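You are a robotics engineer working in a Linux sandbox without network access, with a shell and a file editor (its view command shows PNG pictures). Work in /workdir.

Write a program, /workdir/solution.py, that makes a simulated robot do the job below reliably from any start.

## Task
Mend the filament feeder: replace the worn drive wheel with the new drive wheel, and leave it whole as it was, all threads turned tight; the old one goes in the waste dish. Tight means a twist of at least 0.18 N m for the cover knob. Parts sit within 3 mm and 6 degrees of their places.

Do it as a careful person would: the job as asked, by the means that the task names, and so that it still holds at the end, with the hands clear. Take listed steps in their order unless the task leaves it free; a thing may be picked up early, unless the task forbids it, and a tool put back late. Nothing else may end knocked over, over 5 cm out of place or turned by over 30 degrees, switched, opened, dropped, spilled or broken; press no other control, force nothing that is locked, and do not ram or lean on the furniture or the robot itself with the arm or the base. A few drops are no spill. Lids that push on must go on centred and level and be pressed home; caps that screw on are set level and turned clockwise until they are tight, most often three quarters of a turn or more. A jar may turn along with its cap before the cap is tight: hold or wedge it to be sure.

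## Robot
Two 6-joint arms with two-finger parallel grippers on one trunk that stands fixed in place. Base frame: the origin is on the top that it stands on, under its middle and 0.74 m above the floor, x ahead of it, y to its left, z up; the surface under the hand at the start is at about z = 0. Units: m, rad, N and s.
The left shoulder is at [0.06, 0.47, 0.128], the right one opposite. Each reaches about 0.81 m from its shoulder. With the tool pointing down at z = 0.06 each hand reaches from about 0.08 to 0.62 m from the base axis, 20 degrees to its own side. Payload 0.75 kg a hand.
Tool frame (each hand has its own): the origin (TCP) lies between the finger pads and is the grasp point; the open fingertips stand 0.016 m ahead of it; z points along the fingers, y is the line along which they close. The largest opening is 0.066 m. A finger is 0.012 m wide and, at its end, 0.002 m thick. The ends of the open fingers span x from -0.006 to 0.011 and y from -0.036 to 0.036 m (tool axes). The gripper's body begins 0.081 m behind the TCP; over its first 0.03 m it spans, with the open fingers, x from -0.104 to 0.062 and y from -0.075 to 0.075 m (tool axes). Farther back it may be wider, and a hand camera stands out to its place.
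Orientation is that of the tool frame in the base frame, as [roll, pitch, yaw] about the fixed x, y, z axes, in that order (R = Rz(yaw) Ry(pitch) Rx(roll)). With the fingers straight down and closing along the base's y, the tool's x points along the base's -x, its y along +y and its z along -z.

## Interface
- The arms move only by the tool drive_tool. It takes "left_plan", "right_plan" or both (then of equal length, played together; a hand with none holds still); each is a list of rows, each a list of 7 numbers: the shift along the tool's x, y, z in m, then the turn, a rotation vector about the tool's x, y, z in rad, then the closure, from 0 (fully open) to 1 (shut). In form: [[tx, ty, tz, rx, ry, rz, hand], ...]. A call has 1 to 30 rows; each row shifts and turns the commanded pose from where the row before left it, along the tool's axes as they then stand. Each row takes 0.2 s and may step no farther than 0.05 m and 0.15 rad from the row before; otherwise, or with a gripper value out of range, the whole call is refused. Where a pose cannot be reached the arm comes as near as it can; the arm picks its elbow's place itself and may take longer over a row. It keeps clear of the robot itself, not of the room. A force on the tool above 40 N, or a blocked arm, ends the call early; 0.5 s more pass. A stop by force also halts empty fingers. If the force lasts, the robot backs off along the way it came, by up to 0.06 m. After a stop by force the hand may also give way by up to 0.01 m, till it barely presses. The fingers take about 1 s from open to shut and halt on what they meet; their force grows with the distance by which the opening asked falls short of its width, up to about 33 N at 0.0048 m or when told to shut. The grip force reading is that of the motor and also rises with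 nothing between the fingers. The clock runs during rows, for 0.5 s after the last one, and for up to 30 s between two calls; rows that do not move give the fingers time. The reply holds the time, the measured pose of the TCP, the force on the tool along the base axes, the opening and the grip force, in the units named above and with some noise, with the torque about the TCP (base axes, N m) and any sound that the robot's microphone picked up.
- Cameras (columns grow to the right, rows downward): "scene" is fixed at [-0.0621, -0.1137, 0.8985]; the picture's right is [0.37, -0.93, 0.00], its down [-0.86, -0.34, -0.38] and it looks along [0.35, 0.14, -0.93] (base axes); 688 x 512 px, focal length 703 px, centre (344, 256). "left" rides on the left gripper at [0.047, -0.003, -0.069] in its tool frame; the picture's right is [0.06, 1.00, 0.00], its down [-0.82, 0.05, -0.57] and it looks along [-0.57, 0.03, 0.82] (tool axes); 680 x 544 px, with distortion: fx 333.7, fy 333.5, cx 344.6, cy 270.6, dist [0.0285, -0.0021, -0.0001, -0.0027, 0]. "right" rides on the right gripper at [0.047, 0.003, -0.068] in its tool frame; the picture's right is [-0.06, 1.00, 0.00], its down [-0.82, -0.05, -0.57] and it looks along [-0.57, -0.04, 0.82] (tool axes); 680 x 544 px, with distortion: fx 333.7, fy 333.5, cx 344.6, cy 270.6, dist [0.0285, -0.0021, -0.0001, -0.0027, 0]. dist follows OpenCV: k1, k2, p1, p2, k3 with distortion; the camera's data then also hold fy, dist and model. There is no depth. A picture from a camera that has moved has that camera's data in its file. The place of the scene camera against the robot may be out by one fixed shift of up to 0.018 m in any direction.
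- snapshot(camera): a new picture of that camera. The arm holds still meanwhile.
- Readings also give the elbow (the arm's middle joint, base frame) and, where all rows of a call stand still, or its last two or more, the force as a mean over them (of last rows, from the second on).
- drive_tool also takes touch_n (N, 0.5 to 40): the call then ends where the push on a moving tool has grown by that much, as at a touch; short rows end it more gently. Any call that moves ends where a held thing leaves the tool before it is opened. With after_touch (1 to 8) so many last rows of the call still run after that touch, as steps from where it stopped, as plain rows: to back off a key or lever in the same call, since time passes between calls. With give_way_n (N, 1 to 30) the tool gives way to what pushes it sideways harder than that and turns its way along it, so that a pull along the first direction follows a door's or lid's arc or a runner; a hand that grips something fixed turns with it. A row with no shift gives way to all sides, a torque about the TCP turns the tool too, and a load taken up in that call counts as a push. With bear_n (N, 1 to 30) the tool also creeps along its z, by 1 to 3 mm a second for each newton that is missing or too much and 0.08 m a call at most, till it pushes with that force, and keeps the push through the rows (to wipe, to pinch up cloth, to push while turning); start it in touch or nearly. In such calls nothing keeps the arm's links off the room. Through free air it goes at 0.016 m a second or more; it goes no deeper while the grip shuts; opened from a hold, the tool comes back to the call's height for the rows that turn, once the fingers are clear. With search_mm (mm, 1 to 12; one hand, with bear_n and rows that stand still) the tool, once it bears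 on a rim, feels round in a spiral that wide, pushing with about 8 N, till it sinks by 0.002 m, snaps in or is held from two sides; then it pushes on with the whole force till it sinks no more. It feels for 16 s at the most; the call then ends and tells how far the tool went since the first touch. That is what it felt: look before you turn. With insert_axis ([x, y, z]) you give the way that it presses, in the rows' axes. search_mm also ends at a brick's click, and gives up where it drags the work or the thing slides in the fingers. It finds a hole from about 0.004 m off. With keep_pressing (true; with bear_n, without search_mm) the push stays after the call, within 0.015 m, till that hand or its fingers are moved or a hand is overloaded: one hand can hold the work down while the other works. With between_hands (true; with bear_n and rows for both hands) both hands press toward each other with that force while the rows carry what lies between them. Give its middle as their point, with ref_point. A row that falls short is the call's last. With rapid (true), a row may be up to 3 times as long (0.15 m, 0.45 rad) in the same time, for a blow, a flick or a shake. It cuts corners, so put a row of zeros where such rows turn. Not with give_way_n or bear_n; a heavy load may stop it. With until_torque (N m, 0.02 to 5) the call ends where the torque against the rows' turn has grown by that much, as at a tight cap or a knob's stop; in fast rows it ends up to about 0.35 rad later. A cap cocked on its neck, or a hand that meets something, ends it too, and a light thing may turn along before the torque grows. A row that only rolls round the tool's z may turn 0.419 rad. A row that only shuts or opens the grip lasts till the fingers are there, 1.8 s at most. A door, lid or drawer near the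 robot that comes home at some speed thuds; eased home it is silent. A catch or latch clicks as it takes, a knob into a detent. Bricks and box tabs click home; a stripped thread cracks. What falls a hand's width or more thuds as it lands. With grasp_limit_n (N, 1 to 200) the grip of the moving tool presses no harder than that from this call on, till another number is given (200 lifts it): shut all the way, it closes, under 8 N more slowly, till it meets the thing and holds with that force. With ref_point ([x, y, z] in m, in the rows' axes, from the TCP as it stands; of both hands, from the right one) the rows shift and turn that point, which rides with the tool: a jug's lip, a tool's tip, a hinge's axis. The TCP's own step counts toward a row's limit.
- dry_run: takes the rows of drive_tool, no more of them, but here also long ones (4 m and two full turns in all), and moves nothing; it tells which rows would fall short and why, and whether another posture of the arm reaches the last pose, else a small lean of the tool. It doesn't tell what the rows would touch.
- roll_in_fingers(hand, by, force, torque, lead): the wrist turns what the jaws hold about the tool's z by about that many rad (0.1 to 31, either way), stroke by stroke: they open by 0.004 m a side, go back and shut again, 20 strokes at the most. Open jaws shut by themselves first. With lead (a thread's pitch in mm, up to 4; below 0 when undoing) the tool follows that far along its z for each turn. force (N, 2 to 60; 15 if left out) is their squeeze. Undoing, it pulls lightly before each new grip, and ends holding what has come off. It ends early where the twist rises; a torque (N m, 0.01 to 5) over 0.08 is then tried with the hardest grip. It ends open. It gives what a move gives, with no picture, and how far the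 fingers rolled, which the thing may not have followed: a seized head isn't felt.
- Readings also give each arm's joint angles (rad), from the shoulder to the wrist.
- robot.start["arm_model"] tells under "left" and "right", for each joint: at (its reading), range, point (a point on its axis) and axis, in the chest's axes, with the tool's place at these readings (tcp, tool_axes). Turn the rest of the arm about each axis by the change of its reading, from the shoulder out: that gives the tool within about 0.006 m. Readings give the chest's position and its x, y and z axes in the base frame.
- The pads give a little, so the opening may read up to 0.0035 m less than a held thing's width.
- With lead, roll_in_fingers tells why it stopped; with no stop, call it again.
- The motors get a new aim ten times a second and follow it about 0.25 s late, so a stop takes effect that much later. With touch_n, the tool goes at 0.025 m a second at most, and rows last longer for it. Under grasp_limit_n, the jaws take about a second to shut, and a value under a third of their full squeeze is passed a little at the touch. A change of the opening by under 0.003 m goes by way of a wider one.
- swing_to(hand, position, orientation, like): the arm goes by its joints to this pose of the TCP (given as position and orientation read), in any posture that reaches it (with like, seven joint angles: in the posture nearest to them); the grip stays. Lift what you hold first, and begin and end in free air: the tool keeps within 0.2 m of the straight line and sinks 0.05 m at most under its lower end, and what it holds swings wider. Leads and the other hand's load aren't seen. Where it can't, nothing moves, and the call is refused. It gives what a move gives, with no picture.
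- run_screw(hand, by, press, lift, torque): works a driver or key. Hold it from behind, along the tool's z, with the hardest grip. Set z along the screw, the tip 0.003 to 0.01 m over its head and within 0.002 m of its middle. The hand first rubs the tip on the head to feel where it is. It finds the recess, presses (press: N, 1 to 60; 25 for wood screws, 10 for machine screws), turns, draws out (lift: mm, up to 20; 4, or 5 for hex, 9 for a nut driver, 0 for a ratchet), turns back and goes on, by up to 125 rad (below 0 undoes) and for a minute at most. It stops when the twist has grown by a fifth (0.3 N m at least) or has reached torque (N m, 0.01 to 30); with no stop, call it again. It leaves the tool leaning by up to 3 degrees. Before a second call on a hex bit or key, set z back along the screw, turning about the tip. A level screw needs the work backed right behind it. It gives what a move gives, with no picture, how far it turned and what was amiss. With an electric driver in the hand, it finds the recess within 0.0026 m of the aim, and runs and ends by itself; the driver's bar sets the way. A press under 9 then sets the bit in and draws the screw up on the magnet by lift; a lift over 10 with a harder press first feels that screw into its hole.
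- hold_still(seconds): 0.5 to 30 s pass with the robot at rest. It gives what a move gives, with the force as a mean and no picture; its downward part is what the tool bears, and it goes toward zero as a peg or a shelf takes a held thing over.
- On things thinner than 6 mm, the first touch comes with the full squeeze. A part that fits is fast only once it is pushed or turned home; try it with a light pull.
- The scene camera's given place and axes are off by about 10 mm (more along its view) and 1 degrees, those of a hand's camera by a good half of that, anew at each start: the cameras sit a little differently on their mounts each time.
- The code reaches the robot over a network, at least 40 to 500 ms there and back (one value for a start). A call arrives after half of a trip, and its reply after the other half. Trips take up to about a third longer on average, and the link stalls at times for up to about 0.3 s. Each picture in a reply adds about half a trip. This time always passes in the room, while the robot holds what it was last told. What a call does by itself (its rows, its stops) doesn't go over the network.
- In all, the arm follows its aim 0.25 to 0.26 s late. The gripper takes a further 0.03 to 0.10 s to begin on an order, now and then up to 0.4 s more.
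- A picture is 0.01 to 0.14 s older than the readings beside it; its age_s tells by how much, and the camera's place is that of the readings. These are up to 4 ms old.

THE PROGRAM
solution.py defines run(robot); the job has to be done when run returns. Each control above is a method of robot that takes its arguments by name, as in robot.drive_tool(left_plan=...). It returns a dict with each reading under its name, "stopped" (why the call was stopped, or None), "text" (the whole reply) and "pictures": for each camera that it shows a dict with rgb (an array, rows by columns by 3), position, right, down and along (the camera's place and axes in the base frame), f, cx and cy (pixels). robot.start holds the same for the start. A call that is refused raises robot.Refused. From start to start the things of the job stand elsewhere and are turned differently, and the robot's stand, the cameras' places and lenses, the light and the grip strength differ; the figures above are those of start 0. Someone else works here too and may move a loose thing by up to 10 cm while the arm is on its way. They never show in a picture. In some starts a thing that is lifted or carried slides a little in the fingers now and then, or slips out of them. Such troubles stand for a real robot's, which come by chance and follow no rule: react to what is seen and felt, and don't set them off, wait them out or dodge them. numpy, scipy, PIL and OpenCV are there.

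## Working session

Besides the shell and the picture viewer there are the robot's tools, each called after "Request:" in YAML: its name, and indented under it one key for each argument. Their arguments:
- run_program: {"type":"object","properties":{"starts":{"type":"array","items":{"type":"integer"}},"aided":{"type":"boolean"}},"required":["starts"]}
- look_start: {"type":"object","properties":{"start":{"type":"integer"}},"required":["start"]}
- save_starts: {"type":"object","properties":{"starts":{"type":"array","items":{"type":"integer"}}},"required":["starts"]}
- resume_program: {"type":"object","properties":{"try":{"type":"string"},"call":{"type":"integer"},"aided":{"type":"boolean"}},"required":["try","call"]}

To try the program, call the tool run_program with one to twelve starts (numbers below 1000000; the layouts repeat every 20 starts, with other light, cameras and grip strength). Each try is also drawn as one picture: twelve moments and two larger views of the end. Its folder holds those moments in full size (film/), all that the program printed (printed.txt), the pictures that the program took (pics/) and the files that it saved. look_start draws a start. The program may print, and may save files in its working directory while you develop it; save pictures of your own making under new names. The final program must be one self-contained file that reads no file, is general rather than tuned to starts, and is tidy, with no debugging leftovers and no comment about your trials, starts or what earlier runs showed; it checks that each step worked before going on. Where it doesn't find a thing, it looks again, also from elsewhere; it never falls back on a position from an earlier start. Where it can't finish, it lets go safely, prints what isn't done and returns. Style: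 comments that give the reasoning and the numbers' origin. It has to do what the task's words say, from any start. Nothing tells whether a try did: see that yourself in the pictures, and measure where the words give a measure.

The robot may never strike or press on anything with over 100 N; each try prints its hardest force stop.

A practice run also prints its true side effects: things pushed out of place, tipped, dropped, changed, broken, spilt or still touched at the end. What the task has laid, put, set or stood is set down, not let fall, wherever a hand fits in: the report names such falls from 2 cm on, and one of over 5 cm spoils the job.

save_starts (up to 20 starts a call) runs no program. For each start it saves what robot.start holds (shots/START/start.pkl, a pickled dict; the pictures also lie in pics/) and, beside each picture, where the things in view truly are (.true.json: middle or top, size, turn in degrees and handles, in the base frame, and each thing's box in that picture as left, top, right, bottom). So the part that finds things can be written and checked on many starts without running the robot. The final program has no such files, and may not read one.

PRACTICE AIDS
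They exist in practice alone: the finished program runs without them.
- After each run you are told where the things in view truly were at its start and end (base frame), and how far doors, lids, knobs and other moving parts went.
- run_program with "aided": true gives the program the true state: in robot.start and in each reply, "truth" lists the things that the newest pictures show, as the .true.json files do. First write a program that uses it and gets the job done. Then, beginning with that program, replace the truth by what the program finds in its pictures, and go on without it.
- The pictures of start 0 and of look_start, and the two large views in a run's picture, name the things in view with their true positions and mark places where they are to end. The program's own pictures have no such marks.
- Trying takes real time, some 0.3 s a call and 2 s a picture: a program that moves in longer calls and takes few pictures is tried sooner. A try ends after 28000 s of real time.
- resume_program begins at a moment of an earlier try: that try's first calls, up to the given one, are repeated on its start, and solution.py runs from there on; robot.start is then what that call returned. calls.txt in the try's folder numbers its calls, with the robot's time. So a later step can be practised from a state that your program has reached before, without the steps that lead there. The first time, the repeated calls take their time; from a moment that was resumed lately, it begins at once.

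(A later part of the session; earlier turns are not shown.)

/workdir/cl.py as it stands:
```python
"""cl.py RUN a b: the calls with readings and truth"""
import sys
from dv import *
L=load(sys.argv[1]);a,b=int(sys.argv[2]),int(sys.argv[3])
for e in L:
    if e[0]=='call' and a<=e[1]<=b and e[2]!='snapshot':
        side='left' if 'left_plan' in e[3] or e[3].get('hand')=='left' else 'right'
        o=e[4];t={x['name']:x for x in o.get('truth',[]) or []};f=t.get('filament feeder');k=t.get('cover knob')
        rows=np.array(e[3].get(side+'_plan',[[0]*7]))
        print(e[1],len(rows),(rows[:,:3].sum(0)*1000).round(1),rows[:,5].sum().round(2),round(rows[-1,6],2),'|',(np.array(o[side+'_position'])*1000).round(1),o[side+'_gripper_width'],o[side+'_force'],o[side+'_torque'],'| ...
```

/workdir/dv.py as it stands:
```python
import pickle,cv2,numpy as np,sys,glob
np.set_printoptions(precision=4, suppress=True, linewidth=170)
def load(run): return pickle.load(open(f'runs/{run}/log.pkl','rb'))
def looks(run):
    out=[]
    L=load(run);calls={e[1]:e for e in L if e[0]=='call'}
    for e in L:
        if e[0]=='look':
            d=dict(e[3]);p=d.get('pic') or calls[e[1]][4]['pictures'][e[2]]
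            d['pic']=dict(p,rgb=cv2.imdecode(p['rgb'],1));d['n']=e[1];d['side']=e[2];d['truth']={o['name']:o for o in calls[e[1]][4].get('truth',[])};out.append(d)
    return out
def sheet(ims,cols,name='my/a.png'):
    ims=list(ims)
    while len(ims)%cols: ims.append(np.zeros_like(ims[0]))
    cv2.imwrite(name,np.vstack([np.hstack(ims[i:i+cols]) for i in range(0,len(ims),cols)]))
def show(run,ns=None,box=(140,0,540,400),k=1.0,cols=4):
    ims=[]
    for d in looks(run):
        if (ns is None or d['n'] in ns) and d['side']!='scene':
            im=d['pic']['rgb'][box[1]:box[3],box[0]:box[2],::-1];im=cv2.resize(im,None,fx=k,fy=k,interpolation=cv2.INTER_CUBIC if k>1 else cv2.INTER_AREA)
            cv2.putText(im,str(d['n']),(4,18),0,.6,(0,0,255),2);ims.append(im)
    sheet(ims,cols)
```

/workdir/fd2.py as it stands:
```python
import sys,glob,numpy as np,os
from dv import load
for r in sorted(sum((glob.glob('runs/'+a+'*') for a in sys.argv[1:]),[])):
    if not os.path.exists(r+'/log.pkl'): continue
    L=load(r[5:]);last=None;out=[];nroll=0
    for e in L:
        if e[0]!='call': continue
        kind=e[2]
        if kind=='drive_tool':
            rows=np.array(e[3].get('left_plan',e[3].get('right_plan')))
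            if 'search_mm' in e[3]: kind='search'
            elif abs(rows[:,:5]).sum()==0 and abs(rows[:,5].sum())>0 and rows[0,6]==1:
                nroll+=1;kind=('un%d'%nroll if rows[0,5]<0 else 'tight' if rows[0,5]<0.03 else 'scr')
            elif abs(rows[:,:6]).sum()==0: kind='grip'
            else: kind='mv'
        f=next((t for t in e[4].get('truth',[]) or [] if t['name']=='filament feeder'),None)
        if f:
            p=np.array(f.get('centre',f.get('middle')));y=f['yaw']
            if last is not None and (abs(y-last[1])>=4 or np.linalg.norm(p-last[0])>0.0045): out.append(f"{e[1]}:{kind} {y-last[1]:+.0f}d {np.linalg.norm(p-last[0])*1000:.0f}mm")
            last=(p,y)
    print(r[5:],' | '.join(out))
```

```bash
cd /workdir; python3 fd2.py 045; python3 cl.py 045_start659 100 185; cat runs/045_start659/dev.txt | tail -80
```

```text
045_start602 
045_start604 
045_start619 
045_start623 
045_start625 
045_start628 418:search -6d 10mm
045_start629 
045_start631 
045_start633 
045_start637 
045_start639 
045_start659 138:un14 -245d 39mm | 178:un16 -6d 11mm
100 2 [0. 0. 0.] 0.0 0.42 | [384.  -13.4 104.9] 0.0389 [3.2, 5.3, 0.4] [-0.02, 0.05, 0.0] | ([0.368, -0.028, 0.05], 122.0) -175.0 
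101 9 [0. 0. 0.] 3.14 0.42 | [383.4 -13.8 106.9] 0.0389 [-7.3, -8.6, -4.2] [0.18, -0.18, 0.02] | ([0.368, -0.028, 0.05], 122.0) -175.0 
103 2 [2.1 1.2 5.5] 0.01 0.42 | [383.4 -13.2 111.8] 0.0389 [-8.2, -12.7, -2.8] [0.1, 0.03, 0.05] | ([0.368, -0.028, 0.05], 122.0) -175.0 
104 2 [0. 0. 0.] 0.0 1.0 | [383.5 -13.7 111.7] 0.0258 [0.9, -1.4, 5.8] [0.09, 0.02, 0.02] | ([0.368, -0.028, 0.05], 122.0) -175.0 
105 2 [-1.3 -1.3 -4.9] -0.0 1.0 | [382.9 -13.8 111.7] 0.0258 [7.8, 11.6, 10.8] [-0.08, 0.13, 0.02] | ([0.368, -0.028, 0.05], 122.0) -175.0 
106 9 [0. 0. 0.] -3.14 1.0 | [382.4 -13.7 112.2] 0.0258 [-1.8, -1.7, 1.6] [0.13, -0.18, -0.07] | ([0.368, -0.028, 0.05], 122.0) 5.0 
107 2 [-0.7 -0.1 -4.3] -0.0 1.0 | [382.3 -13.6 112.3] 0.0258 [7.6, 10.8, 5.9] [-0.06, 0.17, -0.08] | ([0.368, -0.028, 0.05], 122.0) 5.0 
108 2 [0. 0. 0.] 0.0 0.42 | [382.8 -13.9 110.6] 0.0388 [7.8, 11.3, 3.0] [-0.19, 0.16, 0.03] | ([0.368, -0.028, 0.05], 122.0) 5.0 
109 9 [0. 0. 0.] 3.14 0.42 | [382.8 -13.7 114.3] 0.0388 [-4.9, -5.9, -2.2] [0.03, -0.11, 0.04] | ([0.368, -0.028, 0.05], 122.0) 5.0 
111 2 [-1.3  0.3 10.2] 0.02 0.42 | [383.5 -13.9 113.1] 0.0388 [1.1, 2.5, 3.4] [-0.17, 0.07, 0.02] | ([0.368, -0.028, 0.05], 122.0) 5.0 
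112 2 [0. 0. 0.] 0.0 1.0 | [383.3 -14.3 112.1] 0.0258 [-5.2, -7.0, 3.0] [0.18, -0.13, -0.01] | ([0.368, -0.028, 0.05], 122.0) 5.0 
113 2 [ 0.6 -1.  -4. ] -0.0 1.0 | [383.3 -14.3 112.1] 0.0258 [1.4, 0.4, 3.4] [0.06, -0.01, 0.0] | ([0.368, -0.028, 0.05], 122.0) 5.0 
114 9 [0. 0. 0.] -3.14 1.0 | [382.4 -13.4 112.6] 0.0258 [-0.2, 2.0, 7.1] [-0.03, -0.03, -0.02] | ([0.368, -0.028, 0.05], 122.0) -176.0 
115 2 [-0.9 -1.  -4.3] -0.0 1.0 | [382.3 -13.4 112.7] 0.0259 [-10.9, -15.2, -9.9] [0.35, -0.23, -0.06] | ([0.368, -0.028, 0.05], 122.0) -175.0 
116 2 [0. 0. 0.] 0.0 0.42 | [382.9 -12.6 116.8] 0.0389 [-11.1, -13.5, -3.5] [0.2, -0.07, 0.03] | ([0.368, -0.028, 0.05], 122.0) -175.0 
117 9 [0. 0. 0.] 3.14 0.42 | [382.4 -12.9 113.5] 0.0389 [5.8, 7.7, 3.4] [-0.15, 0.21, 0.0] | ([0.368, -0.028, 0.05], 122.0) -175.0 
119 2 [0. 0. 0.] 0.0 1.0 | [382.3 -13.7 113.1] 0.0258 [-9.2, -13.0, -0.2] [0.31, -0.11, 0.02] | ([0.368, -0.028, 0.05], 122.0) -175.0 
120 2 [ 0.3 -0.8  3.3] 0.01 1.0 | [382.3 -13.6 113.1] 0.0258 [-3.9, -7.1, 0.4] [0.36, -0.17, 0.05] | ([0.368, -0.028, 0.05], 122.0) -175.0 
121 9 [0. 0. 0.] -3.14 1.0 | [383.2 -14.1 113.1] 0.0259 [-9.5, -14.2, -1.0] [0.26, -0.19, -0.06] | ([0.368, -0.028, 0.05], 122.0) 4.0 
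122 2 [ 1.2 -0.4 -3.8] 0.0 1.0 | [383.3 -14.  113.2] 0.0259 [-13.5, -16.2, -4.6] [0.44, -0.35, -0.05] | ([0.368, -0.028, 0.05], 122.0) 4.0 
123 2 [0. 0. 0.] 0.0 0.42 | [384.  -13.7 111.1] 0.0389 [7.1, 10.8, 2.5] [-0.17, 0.15, 0.01] | ([0.368, -0.028, 0.05], 122.0) 4.0 
124 9 [0. 0. 0.] 3.14 0.42 | [382.8 -14.1 107.4] 0.0389 [0.8, 0.0, -1.9] [0.02, -0.09, 0.03] | ([0.368, -0.028, 0.05], 122.0) 4.0 
126 2 [ 0.5  0.5 -7.4] -0.0 0.42 | [381.9 -13.8 105.7] 0.0389 [13.4, 19.0, 1.6] [-0.2, 0.08, -0.02] | ([0.368, -0.028, 0.05], 122.0) 4.0 
127 2 [-1.7  0.7 -6. ] 0.0 0.42 | [383.1 -13.2 111.2] 0.0389 [10.6, 14.1, 0.4] [-0.06, 0.14, 0.0] | ([0.368, -0.028, 0.05], 122.0) 4.0 
128 2 [0. 0. 0.] 0.0 1.0 | [382.7 -13.8 111.5] 0.0259 [0.6, 1.6, -2.2] [0.18, -0.23, -0.04] | ([0.368, -0.028, 0.05], 122.0) 4.0 
129 2 [ 1.1 -1.  12.3] 0.0 1.0 | [382.8 -13.8 111.3] 0.0259 [1.6, 2.5, -0.1] [0.06, 0.0, -0.01] | ([0.368, -0.028, 0.05], 122.0) 4.0 
130 9 [0. 0. 0.] -3.14 1.0 | [383.1 -13.7 111.6] 0.0259 [9.2, 14.3, 7.6] [-0.3, 0.1, -0.02] | ([0.368, -0.028, 0.05], 122.0) -176.0 
131 2 [ 0.6 -0.7 -3.9] 0.0 1.0 | [383.9 -13.5 118.2] 0.0259 [-2.7, -2.1, -0.6] [-0.09, 0.17, 0.0] | ([0.368, -0.028, 0.05], 122.0) -176.0 
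132 2 [0. 0. 0.] 0.0 0.42 | [384.4 -13.1 115.5] 0.0389 [7.7, 10.3, 3.2] [-0.18, 0.17, 0.01] | ([0.368, -0.028, 0.05], 122.0) -180.0 
133 9 [0. 0. 0.] 3.14 0.42 | [384.2 -13.8 116. ] 0.0389 [3.8, 4.9, 1.1] [-0.02, 0.0, 0.02] | ([0.368, -0.028, 0.05], 122.0) -180.0 
135 2 [ 1.9 -1.  11.7] 0.06 0.42 | [382.2 -13.8 113.8] 0.0389 [-10.2, -15.2, -3.6] [0.17, -0.11, -0.03] | ([0.368, -0.028, 0.05], 122.0) -180.0 
136 2 [0. 0. 0.] 0.0 1.0 | [382.3 -13.6 113.6] 0.0258 [-5.3, -10.1, 0.7] [0.12, -0.06, 0.04] | ([0.368, -0.028, 0.05], 122.0) -180.0 
137 2 [-0.9  0.8 -8.4] -0.0 1.0 | [382.2 -13.6 113.7] 0.0259 [5.5, 8.6, 4.7] [-0.37, 0.31, 0.01] | ([0.368, -0.028, 0.05], 122.0) -180.0 
138 9 [0. 0. 0.] -3.14 1.0 | [388.4 -17.6 113.7] 0.0254 [-5.2, -11.4, -4.1] [0.09, -0.22, -0.05] | ([0.407, -0.032, 0.05], -123.0) -21.0 
139 2 [ 7.4  0.5 -4. ] 0.01 1.0 | [388.5 -18.1 114.1] 0.0254 [-6.7, -6.7, -4.0] [0.24, -0.1, 0.0] | ([0.407, -0.032, 0.05], -123.0) -21.0 
140 2 [0. 0. 0.] 0.0 0.42 | [389.5 -17.4 113.8] 0.0384 [8.8, 11.9, 2.3] [-0.19, 0.16, -0.03] | ([0.407, -0.032, 0.05], -123.0) -20.0 
141 9 [0. 0. 0.] 3.14 0.42 | [390.  -16.3 118.8] 0.0384 [-6.0, -8.3, -4.0] [0.15, -0.13, 0.03] | ([0.407, -0.032, 0.05], -123.0) -20.0 
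143 2 [-0.7  1.9 -5.1] 0.0 0.42 | [391.  -16.  124.1] 0.0384 [-9.2, -11.7, -4.6] [0.22, -0.05, 0.02] | ([0.407, -0.032, 0.05], -123.0) -20.0 
144 3 [ -0.4  -0.2 -21.4] 0.01 0.42 | [390.8 -16.4 151.8] 0.0384 [-11.2, -15.8, -6.0] [0.22, -0.1, 0.06] | ([0.407, -0.032, 0.05], -123.0) -20.0 
145 2 [ 19.6 -19.7 -15. ] -0.05 0.42 | [367.9 -26.8 147.6] 0.0384 [12.8, 17.8, 4.3] [-0.13, 0.15, -0.04] | ([0.407, -0.032, 0.05], -123.0) -20.0 
146 2 [0. 0. 0.] 0.0 0.0 | [367.4 -26.4 147.6] 0.066 [11.8, 16.2, 3.3] [-0.21, 0.09, -0.03] | ([0.407, -0.032, 0.05], -123.0) -20.0 
148 14 [ 121.4 -401.9  -13.8] -1.22 0.0 | [ 299.2 -472.5  160.4] 0.066 [8.2, 0.5, 0.8] [-0.07, -0.2, 0.0] | ([0.407, -0.032, 0.05], -123.0) -20.0 
150 14 [-150.6  384.7   29.3] 1.43 0.0 | [402.2 -30.6 134.8] 0.066 [-9.6, -12.2, -3.0] [-0.12, 0.18, -0.03] | ([0.407, -0.032, 0.05], -123.0) -20.0 
152 2 [ -1.1 -10.8 -31. ] 0.0 0.0 | [398.6 -34.7 144.9] 0.066 [12.2, 14.9, 1.8] [0.22, -0.11, 0.02] | ([0.407, -0.032, 0.05], -123.0) -20.0 
153 4 [19.5  8.1 -3.7] -0.21 0.0 | [385.1 -19.8 150.8] 0.066 [-1.5, -2.6, -4.4] [0.15, -0.18, -0.05] | ([0.407, -0.032, 0.05], -123.0) -20.0 
156 3 [-5.3  0.8 20.7] 0.23 0.0 | [388.5 -18.8 149.4] 0.066 [-11.3, -15.4, -5.1] [0.17, -0.08, -0.01] | ([0.407, -0.032, 0.05], -123.0) -20.0 
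157 2 [0. 0. 0.] 0.0 0.42 | [389.2 -18.7 148.4] 0.038 [3.4, 4.1, 3.7] [-0.18, 0.14, 0.0] | ([0.407, -0.032, 0.05], -123.0) -20.0 
158 2 [ 3.  -0.7 -9.8] -0.01 0.42 | [388.8 -18.3 140.7] 0.038 [12.8, 16.3, 5.2] [-0.07, 0.17, -0.04] | ([0.407, -0.032, 0.05], -123.0) -20.0 
160 2 [ 0.3  0.3 14.1] -0.0 0.42 | [388.4 -17.4 125.6] 0.038 [14.7, 17.8, 3.4] [-0.12, 0.18, 0.0] | ([0.407, -0.032, 0.05], -123.0) -20.0 
162 2 [-2.4 -0.5  8.1] 0.01 0.42 | [387.5 -18.1 116.8] 0.038 [13.0, 17.3, 3.1] [-0.19, 0.09, -0.02] | ([0.407, -0.032, 0.05], -123.0) -20.0 
164 2 [-1.3  0.4 15. ] 0.0 0.42 | [388.2 -17.4 109.2] 0.038 [8.9, 12.6, 2.6] [-0.19, 0.17, 0.0] | ([0.407, -0.032, 0.05], -123.0) -20.0 
166 3 [ 0.   0.8 -7.3] 0.16 0.42 | [388.5 -18.8 110.8] 0.038 [-3.3, -2.7, -4.7] [0.15, -0.19, 0.02] | ([0.407, -0.032, 0.05], -123.0) -20.0 
167 2 [0. 0. 0.] 0.0 1.0 | [388.9 -18.1 115.9] 0.0258 [9.2, 11.7, 2.6] [-0.14, 0.19, 0.04] | ([0.407, -0.032, 0.05], -123.0) -20.0 
168 2 [ 0.2  0.1 -4.5] 0.0 1.0 | [388.8 -18.5 115.7] 0.0258 [12.4, 17.2, 3.7] [-0.19, 0.21, 0.03] | ([0.407, -0.032, 0.05], -123.0) -20.0 
169 14 [0. 0. 0.] -1.26 1.0 | [389.2 -18.1 122.4] 0.0258 [4.7, 6.3, 0.6] [-0.17, 0.09, -0.01] | ([0.407, -0.032, 0.05], -123.0) 51.0 
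170 2 [-0.5  0.1 -5.7] 0.0 1.0 | [389.2 -18.  128. ] 0.0258 [-5.1, -6.8, -5.7] [0.14, -0.17, -0.06] | ([0.407, -0.032, 0.05], -123.0) 51.0 
171 2 [0. 0. 0.] 0.0 0.42 | [389.  -18.1 122.8] 0.0388 [11.0, 14.6, 2.4] [-0.14, 0.14, 0.0] | ([0.407, -0.032, 0.05], -123.0) 56.0 
172 5 [0. 0. 0.] 1.26 0.42 | [389.4 -18.1 125.1] 0.0388 [10.0, 13.8, 2.4] [-0.23, 0.07, 0.01] | ([0.407, -0.032, 0.05], -123.0) 56.0 
174 2 [ 0.5 -2.5 22.4] -0.08 0.42 | [389.4 -18.9 118. ] 0.0388 [-5.3, -8.0, -0.9] [0.04, 0.03, 0.0] | ([0.407, -0.032, 0.05], -123.0) 56.0 
175 2 [1.6 1.8 2.5] -0.01 0.42 | [388.5 -17.8 114. ] 0.0388 [-11.1, -14.8, -3.9] [-0.01, 0.0, 0.01] | ([0.407, -0.032, 0.05], -123.0) 56.0 
176 2 [0. 0. 0.] 0.0 1.0 | [388.3 -17.9 114. ] 0.0253 [-11.0, -14.2, -0.3] [0.32, -0.21, -0.16] | ([0.407, -0.032, 0.05], -123.0) 56.0 
177 2 [-1.  -1.1 -5. ] 0.0 1.0 | [388.3 -17.8 114.1] 0.0252 [7.4, 11.2, 7.9] [-0.12, 0.07, -0.04] | ([0.407, -0.032, 0.05], -123.0) 56.0 
178 9 [0. 0. 0.] -3.14 1.0 | [381.8 -15.6 116.3] 0.0 [4.2, 6.4, 2.1] [-0.06, 0.13, -0.02] | ([0.414, -0.023, 0.05], -129.0) 42.0 ): the held thing left
179 2 [-0.  0.  0.] -0.0 1.0 | [381.8 -15.6 116.2] 0.0 [2.9, 5.0, 2.1] [-0.05, 0.08, 0.02] | ([0.414, -0.023, 0.05], -129.0) 42.0 
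180 2 [0. 0. 0.] 0.0 0.42 | [380.8 -14.8 117.1] 0.038 [-8.5, -10.5, -4.0] [0.17, -0.1, 0.0] | ([0.414, -0.023, 0.05], -129.0) 49.0 
181 5 [0. 0. 0.] 1.26 0.42 | [377.7 -13.1 115.3] 0.0382 [-8.2, -8.6, -4.5] [0.18, -0.13, 0.02] | ([0.414, -0.023, 0.05], -129.0) 47.0 
183 2 [4.8 0.9 1.1] -0.01 0.42 | [377.4 -12.9 115.4] 0.038 [-0.7, -0.2, 0.0] [0.09, -0.05, 0.0] | ([0.414, -0.023, 0.05], -129.0) 48.0 
184 3 [  1.6  -0.2 -24.7] 0.01 0.42 | [377.4 -12.8 147.7] 0.038 [-10.6, -16.5, -5.8] [0.19, -0.12, -0.01] | ([0.414, -0.023, 0.05], -129.0) 47.0 
185 24 [ -2.7 -25.2  -1.7] -2.7 0.42 | [403.7 -31.1 151.2] 0.038 [-13.5, -14.8, -6.6] [0.17, -0.15, -0.01] | ([0.414, -0.023, 0.05], -129.0) 47.0 
[154]    try 0.89 [387.89 -17.86  98.76] 0 6 0.9
[154]   sight knob 0.89 [-0.3  -0.11  6.11 -0.22 -0.24  2.96]
[155]   feeder True 0.82 [-0.05 -0.28 -0.64 -0.02  0.06 -0.03]
[155]   seated knob 0.96 [ 0.23 -0.24  6.34] [-0.03 -0.82] 2.8
[155] STEP knob on its seat
[159]   feeder True 0.79 [0.34 0.96 1.08 0.29 0.   0.02]
[159]   seated knob 0.98 [ 0.18 -0.25  6.29] [-0.33 -0.66] 2.8
[161]   feeder True 0.78 [-0.18 -0.17  0.05  0.   -0.04 -0.06]
[161]   seated knob 0.99 [ 0.18 -0.2   6.09] [-0.37 -0.63] 2.7
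[163]   feeder False 0.73 [ 0.26  0.17  0.13 -0.01 -0.02  0.04]
[163]   seated knob 0.98 [ 0.23 -0.21  5.9 ] [-0.25 -0.62] 2.9
[165]   feeder False 0.75 [-0.28 -0.22  0.13 -0.01 -0.   -0.04]
[165]   seated knob 0.95 [ 0.16 -0.11  5.79] [-0.2  -0.68] 2.8
[166]   centred [ 0.13 -0.87 -1.6  -0.08  0.19  0.36]
[168]   pressed [12.4, 17.2, 3.7] 0.03 0.0258
[169]   final True -0.01 [4.7, 6.3, 0.6]
[173]   feeder False 0.76 [ 0.31 -0.06 -0.04 -0.   -0.01  0.04]
[173]   seated knob 0.96 [ 0.09 -0.13  5.85] [-0.49 -0.59] 6.9
[175]   centred [-0.16  0.2   1.58  0.33 -0.    0.11]
[177]   pressed [7.4, 11.2, 7.9] -0.04 0.0252
[178]    > stopped in row 6 (right hand): the held thing left the tool; the commanded pose is now the measured one
[178]   final False -0.02 [4.2, 6.4, 2.1]
[182]   feeder False 0.56 [ 2.59  5.4  -1.3  -0.04 -0.06 -5.2 ]
[182]   feeder wide 0.64 [ 6.08 10.25 -1.25 -0.09 -0.03 -5.24]
[182] Trouble: the feeder is not where it was.
[187]   feeder True 0.52 [ 8.31  9.87  4.27  2.92 -1.77 -5.23]
[187]   feeder wide 0.80 [ 8.28  9.29  0.1  -0.52 -1.37 -4.86]
[187] STEP knob astray
[189]   feeder True 0.70 [ 0.11  0.29 -0.2  -0.07  0.18  0.03]
[189]    try 0.96 [395.13  -6.18  98.34] 0 6 0.91
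[189]    try 0.95 [395.12  -6.17  98.32] 0 6 0.91
[189]    try 0.95 [395.12  -6.17  98.32] 0 6 0.91
[189]   sight knob 0.96 [   0.24   -0.87    5.69    0.22    0.36 -104.16]
[190]   feeder True 0.74 [-0.12 -0.38 -0.65 -0.09  0.08 -0.02]
[190]   seated knob 0.95 [0.57 0.65 5.6 ] [0.24 0.27] 3.4
[190] STEP knob on its seat
[192] Trouble: a place is beyond the right arm's reach.
[196]   feeder True 0.75 [-1.46 -1.86  1.16 -0.62  0.6   0.08]
[196]   feeder wide 0.75 [-1.46 -1.86  1.16 -0.62  0.6   0.08]
[196] STEP knob astray
[198]   feeder True 0.73 [ 0.29  1.48 -0.51  0.19 -0.19 -0.03]
[198]    try 0.85 [395.15  -5.75  98.56] 0 6 0.91
[198]    try 0.84 [395.18  -5.72  98.49] 0 6 0.91
[198]    try 0.84 [395.18  -5.72  98.49] 0 6 0.91
[198]   sight knob 0.85 [   0.31   -1.06    5.91    0.56    0.22 -140.18]
[198]    try 0.85 [395.15  -5.75  98.56] 0 6 0.91
[198]    try 0.84 [395.18  -5.72  98.49] 0 6 0.91
[198]    try 0.84 [395.18  -5.72  98.49] 0 6 0.91
[198]    try 0.84 [395.38  -5.5   98.21] 3 0 0.91
[198]    try 0.82 [395.41  -5.47  98.16] 3 0 0.92
[198]    try 0.82 [395.41  -5.47  98.16] 3 0 0.92
[198]   sight knob 0.85 [   0.31   -1.06    5.91    0.56    0.22 -140.18]
[199]   feeder True 0.79 [-0.14 -0.51 -1.15 -0.13  0.14 -0.1 ]
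[199]   seated knob 0.97 [0.63 0.83 5.8 ] [ 0.87 -0.04] 3.3
[199] STEP knob on its seat
[201] Trouble: a place is beyond the right arm's reach.
[205]   feeder True 0.77 [-1.55  0.79  0.89  0.85  0.57 -0.21]
[205] STEP knob astray
[207]   feeder True 0.69 [ 1.06  0.38  0.25 -0.25 -0.11  0.02]
[207]    try 0.98 [395.66  -5.89  99.08] 1 6 0.9
[207]    try 0.98 [395.66  -5.89  99.08] 1 6 0.9
[207]    try 0.98 [395.66  -5.89  99.08] 1 6 0.9
[207]   sight knob 0.98 [ -0.07  -0.9    6.43  -0.55  -0.38 146.75]
[208]   feeder True 0.77 [ 0.02 -0.21 -0.03 -0.06  0.01 -0.04]
[208]   seated knob 1.00 [0.78 0.7  6.18] [ 0.48 -0.74] 3.5
[208] STEP knob on its seat
[210] Trouble: a place is beyond the right arm's reach.
[214]   feeder True 0.81 [ 1.39 -0.27  0.17  0.22 -1.08  0.28]
[214] STEP knob astray
[216]   feeder True 0.68 [ 2.06 -0.8  -0.01 -0.86 -0.83 -0.09]
[216]   feeder wide 0.68 [ 2.06 -0.8  -0.01 -0.86 -0.83 -0.09]
[216]    try 0.95 [394.69  -5.65  98.69] 1 6 0.91
[216]    try 0.96 [394.68  -5.64  98.65] 1 6 0.91
[216]    try 0.96 [394.68  -5.64  98.65] 1 6 0.91
[216]   sight knob 0.96 [ 0.31 -1.05  6.01  0.57  0.49  3.21]
[217]   feeder True 0.74 [-0.08 -0.46 -1.08 -0.13  0.07 -0.06]
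[217]   seated knob 0.96 [0.7  0.82 6.05] [0.27 0.99] 3.4
[217] STEP knob on its seat
[219] Giving up: a place is beyond the right arm's reach.
[221] Not done: the worn wheel is not in the waste dish; the new wheel is not on its seat; the knob has not been tightened.
```

```bash
cd /workdir; cat src/d_job.py | sed -n 1,460p
```

```text
# ------------------------------------------------------------------ the job

TRAVEL = 0.15       # height of the TCP at which hand and load clear the feeder
REACH = 0.55        # level distance from the shoulder up to which a hand works well pointing down
LEAN = np.pi / 6    # up to this lean the gripper's body stays clear of the table
STEEP = np.pi / 4   # and up to this one when it works on top of the feeder
THREAD = 0.006      # the knob runs off its thread this far above the cover
ON_PEGS = 0.008     # a part this near to its seat can only get lower than its pegs by being on them
TWIST = 0.33        # N m: the 0.18 asked for, plus the wrist's friction and the reading's scatter
LIGHT, FIRM = 0.002, 0.008  # aiming this much lower presses with some 5 and 15 N
PLATE, DECK = 0.013, 0.06   # heights of the feeder's base plate and of the deck under its cover
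LOBE = np.pi / 5    # the knob has ten lobes
ALL_ROUND = np.radians(np.arange(0, 360, 12))
FEEDER, TABLE, HAND, WASTE, ASTRAY = "on its seat", "on the table", "in the hand", "in the waste dish", "astray"

# By how much (m, rad) a guessed pose may be off, for a thing that stands and for one that may lean.
STANDING, LEANING = [0.02, 0.02, 0.006, 0.02, 0.02, 0.2], [0.008, 0.008, 0.008, 0.2, 0.2, 0.2]
# A part in plain sight has over 0.85 of its edges in place. Chance fits stay under 0.8 in a wide
# search, and under 0.7 near one pose.
SURE, LIKELY, FOUND = 0.85, 0.8, 0.7


@cache
def hand_shape(opening):
    """Bodies round the fingers, the camera and the gripper itself, in the tool's frame."""
    fingers = [(x, side * (500 * opening + thick), z) for side in (-1, 1)
               for z, xs, thick in ((16, (-6, 11), 3), (-81, (-20, 34), 33)) for x in xs]
    return [Solid(fingers), block((25, 85), (-25, 25), (-130, -52)), block((-115, 70), (-75, 75), (-300, -81))]


def clearance(poses, things, opening=OPENING):
    """The least distance between the hand, at any of these poses, and these things."""
    points = np.vstack([apply(thing.pose, piece.edges[::2, :3]) for thing in things for piece in thing.shape])
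    return min(body.gap_to(apply(inv(T), points)) for T in poses for body in hand_shape(opening))


def approach(T):
    """Both ends of the hand's last stretch toward a grasp."""
    return [T @ shift(z=-0.04), T]


class Job:
    def __init__(self, robot):
        self.robot = robot
        self.arms = [Arm(robot, side) for side in ("left", "right")]
        self.arm = None         # the arm at work; the other one is parked
        self.held = None        # the part in its fingers
        self.in_hand = None     # that part's pose in the tool's frame
        self.missed = []        # the tool's poses at which a grasp has failed
        self.failures = 0       # how many looks and steps have failed
        self.table = None       # the scene picture with nothing moved yet
        self.scene_shift = np.zeros(3)
        self.rise = 0.0         # height of the knob's foot over the cover
        self.tight = False

        wheel = dict(seat=(0, 0, 60.3), free=77, holes=[(0, 0, 0)], pinch=(0, 0, 4), width=16.8, opening=24,
                     turns=[0], grips=range(0, 360, 12), headings=[90, -90])
        self.worn = Part("worn wheel", wheel_shape(9.0), (18, 18, 14.8), [ANY], FEEDER, **wheel)
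        self.new = Part("new wheel", wheel_shape(8.7), (18, 18, 14.8), [YELLOW, ANY], TABLE, **wheel)
        # The lead lets the camera see the feeder past the held cover's end.
        self.cover = Part("cover", cover_shape(), (80, 52, 8), [TEAL], FEEDER, seat=(0, 0, 78), free=99.5,
                          holes=[(*STUD, 0), (*PIN, 0), (-PIN[0], PIN[1], 0)], pinch=(0, -0.9, 1.5), lead=7,
                          width=51.6, opening=64.6, turns=[-4, 0, 4, 176, 180, 184], grips=[0, 180], headings=[0, 180])
        self.knob = Part("knob", knob_shape(), (27, 27, 13.3), [YELLOW], FEEDER, seat=(*STUD, 86), free=99.5,
                         holes=[(0, 0, 0)], pinch=(0, 0, 5.5), width=25.4, opening=38.4,
                         turns=range(0, 36, 6), grips=range(0, 360, 36), headings=range(0, 360, 12))
        self.parts = [self.worn, self.new, self.cover, self.knob]
        self.feeder = Thing("feeder", None, (108, 88, 100))
        self.waste = Thing("waste dish", dish_shape(22), (120, 100, 22), [RED])
        self.spares = Thing("spares dish", dish_shape(13), (120, 100, 13), [GREEN])
        self.pole = Thing("pole", pole_shape(), (120, 120, 500))    # the robot's trunk
        self.pole.pose = np.eye(4)
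        self.bare_feeder = feeder_shape()
        self.put(self.new, TABLE)

    def put(self, part, place):
        """Note where a part is now, and what the feeder then looks like."""
        part.place, self.held = place, part if place == HAND else None
        self.feeder.shape = list(self.bare_feeder)
        if FEEDER in (self.worn.place, self.new.place):
            self.feeder.shape += wheel_shape(8.85, 60.3)
        if self.cover.place == FEEDER:
            self.feeder.shape += cover_shape(78)
        if self.knob.place == FEEDER:
            self.feeder.shape.append(cylinder(*STUD, (86, 105), 14.5, drawn=False))

    def lying(self, but=None):
        """The things known to stand on the table."""
        things = [self.pole, self.feeder, self.waste, self.spares]
        things += [part for part in self.parts if part.place in (TABLE, WASTE)]
        return [thing for thing in things if thing.pose is not None and thing is not but]

    def seat_of(self, part, rise=0.0):
        return self.feeder.pose @ shift(*part.seat) @ shift(z=rise)

    # ---- getting about

    def merit(self, poses, things, opening=OPENING):
        """Rate the hand's poses: first by reach and 3 mm of room, then by more room and an easy wrist."""
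        room = clearance(poses, things, opening)
        strain, overreach = max(map(self.arm.strain, poses)), max(map(self.arm.overreach, poses))
        return 100 * (min(room - 0.003, 0) - overreach) - 10 * (strain > 1) + min(room, 0.03) - 0.006 * strain

    def travel(self, goal):
        """Rise to the travel height and go over to a pose's place, round the pole."""
        arm = self.arm

        def aloft(T):
            return arm.within_reach(shift(z=max(0, TRAVEL - T[2, 3])) @ T)

        if arm.pose[2, 3] < TRAVEL - 0.01:
            arm.move(aloft(arm.pose))
        route = [aloft(goal)]
        if clearance(arm.between(arm.pose, route[0]), [self.pole]) < 0.02:
            hub = (0.23, np.sign(arm.shoulder[1]) * 0.1, TRAVEL)    # the hand can turn all round there
            wrists = [np.clip(arm.wrist_at(T), -2.5, 2.5) + arm.bearing(hub) - arm.bearing(T[:3, 3])
                      for T in (arm.pose, goal)]
            route = [hanging(hub, arm.bearing(hub) - np.clip(wrist, -WRIST, WRIST)) for wrist in wrists] + route
        for T in route:
            arm.move(T, 0.035)

    def hover(self, place):
        """Go to above a place, or as near to it as pole and reach allow, and open empty fingers wide.

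        After a failure the camera looks from another side.
        """
        arm, wrist = self.arm, (0, 1.5, -1.5)[self.failures % 3]
        place = place[:2] * max(1, 0.13 / norm(place[:2]))
        poses = [arm.within_reach(hanging((*place, TRAVEL), heading)) for heading in ALL_ROUND]
        self.travel(max(poses, key=lambda T: self.merit([T], [self.pole]) - 0.005 * abs(arm.wrist_at(T) - wrist)))
        if not self.held and arm.closure > 0.1:
            arm.grip(OPENING)

    def park(self):
        """Take the arm to its own side, out of the other's way and out of the scene picture."""
        side = np.sign(self.arm.shoulder[1])
        self.travel(hanging((0.3, side * 0.47, 0.16), -side * 0.8))

    def use(self, arm):
        if self.arm not in (arm, None):
            self.park()
        self.arm = arm

    def nearest_arm(self, place):
        return min(self.arms, key=lambda arm: arm.span(place))

    def carrier(self, start, goal):
        """The arm for a way: one that reaches both ends, else the one that reaches the first."""
        arms = [arm for arm in self.arms if max(arm.span(start), arm.span(goal)) < REACH]
        return min(arms, key=lambda arm: arm.span(goal)) if arms else self.nearest_arm(start)

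    # ---- looking

    def overview(self):
        """A scene picture, with the dishes' places brought up to date from it."""
        view = View(self.robot.snapshot(camera="scene")["pictures"]["scene"])
        view.pose = shift(*self.scene_shift) @ view.pose
        self.sight_dishes(view)
        return view

    def look(self):
        """A hand picture with the fingers and their load masked; the load is measured on the way."""
        arm = self.arm
        view = arm.look()
        if self.held:
            self.check_hold()
            self.sight_load(view)
            view.block_out(apply(arm.pose @ self.in_hand, corners_of(self.held.shape)))
        for side in (-1, 1):
            view.block_out(apply(arm.pose, finger_corners(arm.width, side)))
        return view

    def lookouts(self, near):
        """Pictures of the whole table: the scene camera's, then the hands' from all over, nearest first."""
        self.park()
        yield self.overview()
        spots = [np.array([x, y, 0]) for x in (0.17, 0.33) for y in (-0.27, -0.09, 0.09, 0.27)]
        for spot in sorted(spots, key=lambda spot: norm(spot - near)):
            if not self.held:
                self.use(self.nearest_arm(spot))
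            self.hover(spot)
            view = self.look()
            self.sight_dishes(view)
            yield view

    def at_hand(self, pose):
        """Whether a place is on the work table, within the arms' reach."""
        x, y, _ = place = pose[:3, 3]
        return x > -0.05 and abs(y) < 0.45 and np.hypot(x, y) > 0.065 and self.nearest_arm(place).span(place) < 0.7

    def sight_dishes(self, view):
        for dish in (self.waste, self.spares):
            dish.pose = next(filter(self.at_hand, dish.candidates(view)), dish.pose)

    def holds(self):
        return self.held is not None and self.arm.width > self.held.width - 0.004

    def check_hold(self):
        if not self.holds():
            raise Trouble(f"the {self.held.name} has left the fingers")

    def sight_load(self, view):
        """Measure the held part, which may have slid or swung between the pads."""
        tool, part, spread = self.arm.pose, self.held, [0.005] * 3 + [0.1] * 3
        fit = match(view, [tool @ self.in_hand], part.shape, 0.004, spread)
        if fit[1] < 0.75:
            slid = [tool @ shift(z=out) @ tipped(self.in_hand, turn([0, swing, 0]), np.array([0, 0, TIP / 2]))
                    for swing in np.radians(range(-90, 91, 10)) for out in (-0.004, 0, 0.004)]
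            guesses = [T for pose in slid for T in turned(pose, part.turns)]
            fit = best_of([fit, match(view, guesses, part.shape, 0.006, spread)])
        print(f"  in hand {part.name} {fit[1]:.2f}", self.arm.gap(self.in_hand, inv(tool) @ fit[0]) * [1e3, 1e3, 1e3, 57, 57, 57])
        if fit[1] > 0.65:
            self.in_hand = inv(tool) @ fit[0]

    def calibrate(self):
        """Measure the hand camera's place with the pale table behind the dark fingers."""
        arm, side, fits = self.arm, np.sign(self.arm.shoulder[1]), []
        for heading in (1.1, 1.7, 0.5):
            self.travel(hanging((0.26, side * 0.47, TRAVEL), -side * heading))
            arm.move(shift(z=-0.04) @ arm.pose)
            fits.append(arm.find_mount())
            if fits[-1][1] > SURE:
                break
        arm.mount, share = best_of(fits)
        print("  mount", [fit[1] for fit in fits], arm.gap(arm.stated_mount, arm.mount) * 1000)
        if share < 0.5:
            raise Trouble(f"the {arm.side} camera does not show its fingers")

    def survey(self):
        """Measure both hand cameras, and find the feeder, the dishes and the new wheel."""
        for arm in self.arms:
            self.use(arm)
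            self.calibrate()
        self.park()
        self.table = self.overview()
        self.feeder.pose = self.closed_feeder(self.table)
        if self.feeder.pose is None:
            self.seek_feeder()
        seen = self.feeder.pose[:3, 3]
        self.use(self.nearest_arm(seen))
        self.seek_feeder()
        # The scene camera is out by a fixed shift of a few centimetres at the most.
        if norm(self.feeder.pose[:3, 3] - seen) < 0.05:
            self.scene_shift = self.feeder.pose[:3, 3] - seen
        self.table.pose = shift(*self.scene_shift) @ self.table.pose
        self.sight_dishes(self.table)
        self.new.pose = next(iter(self.likely_places(self.new, self.table)), None)
        print("  scene shift", self.scene_shift)

    # ---- finding the feeder

    def closed_feeder(self, view):
        """The feeder's pose by the colours of its cover and knob, or None."""
        for cover in filter(self.at_hand, self.cover.candidates(view, 0.078)):
            for knob in self.knob.candidates(view, 0.086):
                x, y = apply(inv(cover), knob[:3, 3])[:2]
                if abs(x) < 0.01 and 0.01 < abs(y) < 0.03:
                    return cover @ standing((0, 0, -0.078), np.pi * (y > 0))
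        return None

    def sight_feeder(self, view, span, level):
        """Measure the feeder. With `level`, it also tells by how much the arm's readings are out."""
        arm, feeder = self.arm, self.feeder
        guess = shift(z=-feeder.pose[2, 3]) @ feeder.pose
        spread = [0.02, 0.02, 0.02, 0.06, 0.06, 0.15] if level else [0.02, 0.02, 0.002, 0.003, 0.003, 0.1]
        least = 0.05 if self.held is self.cover and not level else 0.25

        def enough(T, share, margin=0.0):
            # Glare takes many of its edges; but a poor fit that has strayed may have caught on the wrong ones.
            strayed = norm(arm.gap(guess, T) / ([0.003] * 3 + [0.03] * 3)) > 1
            return share > (0.65 if strayed else 0.45) + margin

        T, share = match(view, [guess], feeder.shape, 0.004, spread, least)
        print(f"  feeder {level} {share:.2f}", arm.gap(feeder.pose, T) * [1e3, 1e3, 1e3, 57, 57, 57])
        if not enough(T, share, 0.2):
            wider = match(view, turned(guess, np.radians(range(-20, 21, 4))), feeder.shape, span, spread, 2 * least)
            T, share = best_of([(T, share), wider])
            print(f"  feeder wide {share:.2f}", arm.gap(feeder.pose, T) * [1e3, 1e3, 1e3, 57, 57, 57])
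        if not enough(T, share):
            return False
        if level:
            T = inv(view.pose) @ T
            arm.level_by(T)
            view.pose = arm.camera
            T = view.pose @ T
        feeder.pose = upright(T, 0.085)
        return True

    def check_feeder(self, level=False):
        """Measure the feeder from close by. Under the held cover too little of it may show."""
        view = self.look()
        if self.held is self.cover:
            self.sight_feeder(view, 0.008, False)
        elif not self.sight_feeder(view, 0.025, level):
            raise Trouble("the feeder is not where it was")
        return view

    def visit_feeder(self):
        """Look for the feeder at its last place: from above, or from beside if the cover is in the way."""
        if self.held is self.cover:
            over = self.cover.grasp(self.seat_of(self.cover, 0.055), self.heading_at_feeder(self.cover))
            self.travel(max((over @ shift(y=y) for y in (-0.085, 0.085)), key=lambda T: self.merit([T], [self.pole])))
        else:
            self.hover(self.feeder.pose[:3, 3])
        return self.sight_feeder(self.look(), 0.055, True)

    def seek_feeder(self):
        feeder = self.feeder
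        if feeder.pose is not None and self.visit_feeder():
            return
        for view in self.lookouts((0.25, 0, 0) if feeder.pose is None else feeder.pose[:3, 3]):
            pose = self.closed_feeder(view)
            if pose is None and feeder.pose is not None:
                T, share = match(view, turned(feeder.pose, np.radians(range(-90, 91, 6))), feeder.shape, 0.12,
                                 [0.02, 0.02, 0.002, 0.003, 0.003, 0.1])
                pose = upright(T, 0) if share > 0.5 else None
            if pose is not None:
                feeder.pose = pose
                if self.visit_feeder():
                    return
        raise Trouble("the feeder was not found")

    def seated(self, part, view):
        """Measure a part that should be on its seat; tell whether it is."""
        knob = part is self.knob
        guesses = turned(self.seat_of(part, self.rise * knob), part.turns if knob else [0])
        T, share = match(view, guesses, part.shape, 0.004, [0.002, 0.002, 0.01, 0.03, 0.03, 0.3])
        T = inv(self.seat_of(part)) @ T
        print(f"  seated {part.name} {share:.2f}", T[:3, 3] * 1000, np.degrees(T[:2, 2]), np.degrees(yaw_of(T)).round(1))
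        # One picture tells a height to about 2 mm.
        if share < 0.6 or norm(T[:2, 3]) > 0.003 or T[2, 3] > 0.0035 + THREAD * knob or tilt_of(T) > 0.07:
            return False
        part.pose = self.seat_of(part, T[2, 3]) @ standing((0, 0, 0), yaw_of(T))
        if knob:
            self.rise = T[2, 3]
        return True

    # ---- finding loose parts

    def has_room(self, part, T):
        """Whether a part can be at this pose: not in another part's place, nor in the feeder but on its own peg."""
        middle = apply(T, part.middle)
        if any(other.gap_to(middle) < 0.012 for other in self.parts if other in self.lying(but=part)):
            return False
        local = apply(inv(self.feeder.pose), middle)
        return norm((local - part.seat)[:2]) < 0.008 or min(piece.gap_to(local) for piece in self.feeder.shape) > 0.002

    def likely_places(self, part, view):
        """Where a loose part may be by its colour. One that has gone astray may also lie on the feeder."""
        feeder = view.silhouette(apply(self.feeder.pose, corners_of(self.feeder.shape)), 6)
        places = part.candidates(view, 0.002, 2.2, feeder)
        if part.place == ASTRAY:
            for z in (PLATE, 0.086 if self.cover.place == FEEDER else DECK):
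                places = [T for T in part.candidates(view, z, 2.2) if self.feeder.gap_to(T[:3, 3]) == 0] + places
        return [T for T in places if self.at_hand(T) and self.has_room(part, T)]

    def sight(self, part, view, searches, enough):
        """Measure a loose part by the best of these searches (guesses, span, spread); tell whether it was found."""
        def fits():
            for guesses, span, spread in searches:
                height = apply(guesses[0], part.middle)[2]
                bare = view.without(self.feeder.shape, self.feeder.pose, height + 0.025)
                T, share = match(bare, guesses, part.shape, span, spread, 0.65)
                # A smaller round thing nearer to the camera looks alike, and so do the two wheels but for the brass.
                risen = apply(T, part.middle)[2] - height
                yellow = view.share_of(YELLOW, apply(T, corners_of(part.shape))) > 0.15
                print(f"   try {share:.2f}", apply(T, part.middle) * 1000, round(np.degrees(tilt_of(T))), round(risen * 1000), round(view.share_of(YELLOW, apply(T, corners_of(part.shape))), 2)) if share > 0.65 else 0
                if abs(risen) < 0.018 and yellow == (YELLOW in part.hues) and self.has_room(part, T):
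                    yield T, share

        T, share = best_of(fits())
        print(f"  sight {part.name} {share:.2f}", T is not None and self.arm.gap(part.pose, T) * [1e3, 1e3, 1e3, 57, 57, 57])
        if share > enough:
            # The arm's readings lean by up to 6 degrees, so what leans by less than twice that stands.
            part.pose = upright(part.facing_up(T), part.size[2]) if tilt_of(T) < 0.2 else T
        return share > enough

    def by_feeder(self, part):
        return part.place == ASTRAY and self.feeder.gap_to(part.pose[:3, 3]) < 0.03

    def look_at(self, part):
        """A hand picture. The feeder is measured first if the part may lie on it."""
        view, before = self.look(), self.feeder.pose
        if self.by_feeder(part) and self.sight_feeder(view, 0.025, True):
            part.pose = self.feeder.pose @ inv(before) @ part.pose
        return view

    def follow(self, part, span):
        """Measure a loose part afresh near its last pose. One that leans may have settled or rolled a little."""
        view, leans = self.look_at(part), tilt_of(part.pose) > 0.01
        if self.sight(part, view, [([part.pose], span, LEANING if leans else STANDING)], FOUND):
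            return
        settled = [tipped(part.pose, turn(angles), apply(part.pose, part.middle))
                   for angles in product((0, -0.25, 0.25), repeat=3)]
        if not (leans and self.sight(part, view, [(settled, span, LEANING)], LIKELY)):
            raise Trouble(f"the {part.name} is not where it was")

    def visit(self, part):
        """Look for a loose part from above its last place; tell whether it was found."""
        self.hover(part.pose[:3, 3])
        view = self.look_at(part)
        self.sight_dishes(view)
        # Beyond 0.35 m a wheel is under 17 pixels wide, and any speck fits it.
        places = [T for T in self.likely_places(part, view) if norm(T[:3, 3] - view.pose[:3, 3]) < 0.35]
        places = places[:8] + [upright(part.facing_up(part.pose), 0)]
        if self.by_feeder(part):
            places += [self.seat_of(part)]
            if ANY in part.hues:    # a wheel's colour is lost among the shadows there: try the whole deck
                places += [self.feeder.pose @ shift(0.016 * x, 0.017 * y, DECK)
                           for x in range(-2, 3) for y in (-1, 0, 1)]
        stands = [(turned(T, part.turns), 0.008, STANDING) for T in places]
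        leans = [(part.postures(T), 0.008, LEANING) for T in places]
        return self.sight(part, view, stands, SURE) or self.sight(part, view, stands + leans, LIKELY)

    def seek(self, part):
        """Find a loose part, and note what kind of place it is in."""
        def places():
            yield from [part.pose] * 3 * (part.pose is not None)
            for view in self.lookouts((self.feeder if part.pose is None else part).pose[:3, 3]):
                for pose in self.likely_places(part, view)[:2]:
                    self.use(self.nearest_arm(pose[:3, 3]))
                    yield pose

        for part.pose in places():
            if self.visit(part):
                part.pose = part.facing_up(part.pose)
                return self.put(part, self.place_of(part))
            self.failures += 1
        raise Trouble(f"the {part.name} was not found")

    def place_of(self, part):
        middle = apply(part.pose, part.middle)
        if middle[2] < 0.045:
            in_dish = part is self.worn and self.waste.pose is not None and self.waste.gap_to(middle) == 0
            return WASTE if in_dish else TABLE
        if norm(middle - apply(self.seat_of(part), part.middle)) < 0.015:
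            self.put(part, FEEDER)
            view = self.look()
            if self.sight_feeder(view, 0.025, True) and self.seated(part, view):
                return FEEDER
        return ASTRAY

    # ---- taking

    def heading_at_feeder(self, part, lean=0.0):
        return max(part.headings,
                   key=lambda heading: self.merit(approach(part.grasp(self.seat_of(part), heading, lean)), [self.pole]))

    def best_grip(self, part):
        """Heading and lean of the hand for a loose part: along the part's axis, as far as there is room.

        The knob is taken from its top; for the others either end will do.
        """
        wanted = self.heading_at_feeder(part)

        def merit(grip):
            T = part.grasp(part.pose, *grip)
            tried = sum(norm(Arm.gap(T, old) / ([0.01] * 3 + [0.4] * 3)) < 1 for old in self.missed)
```

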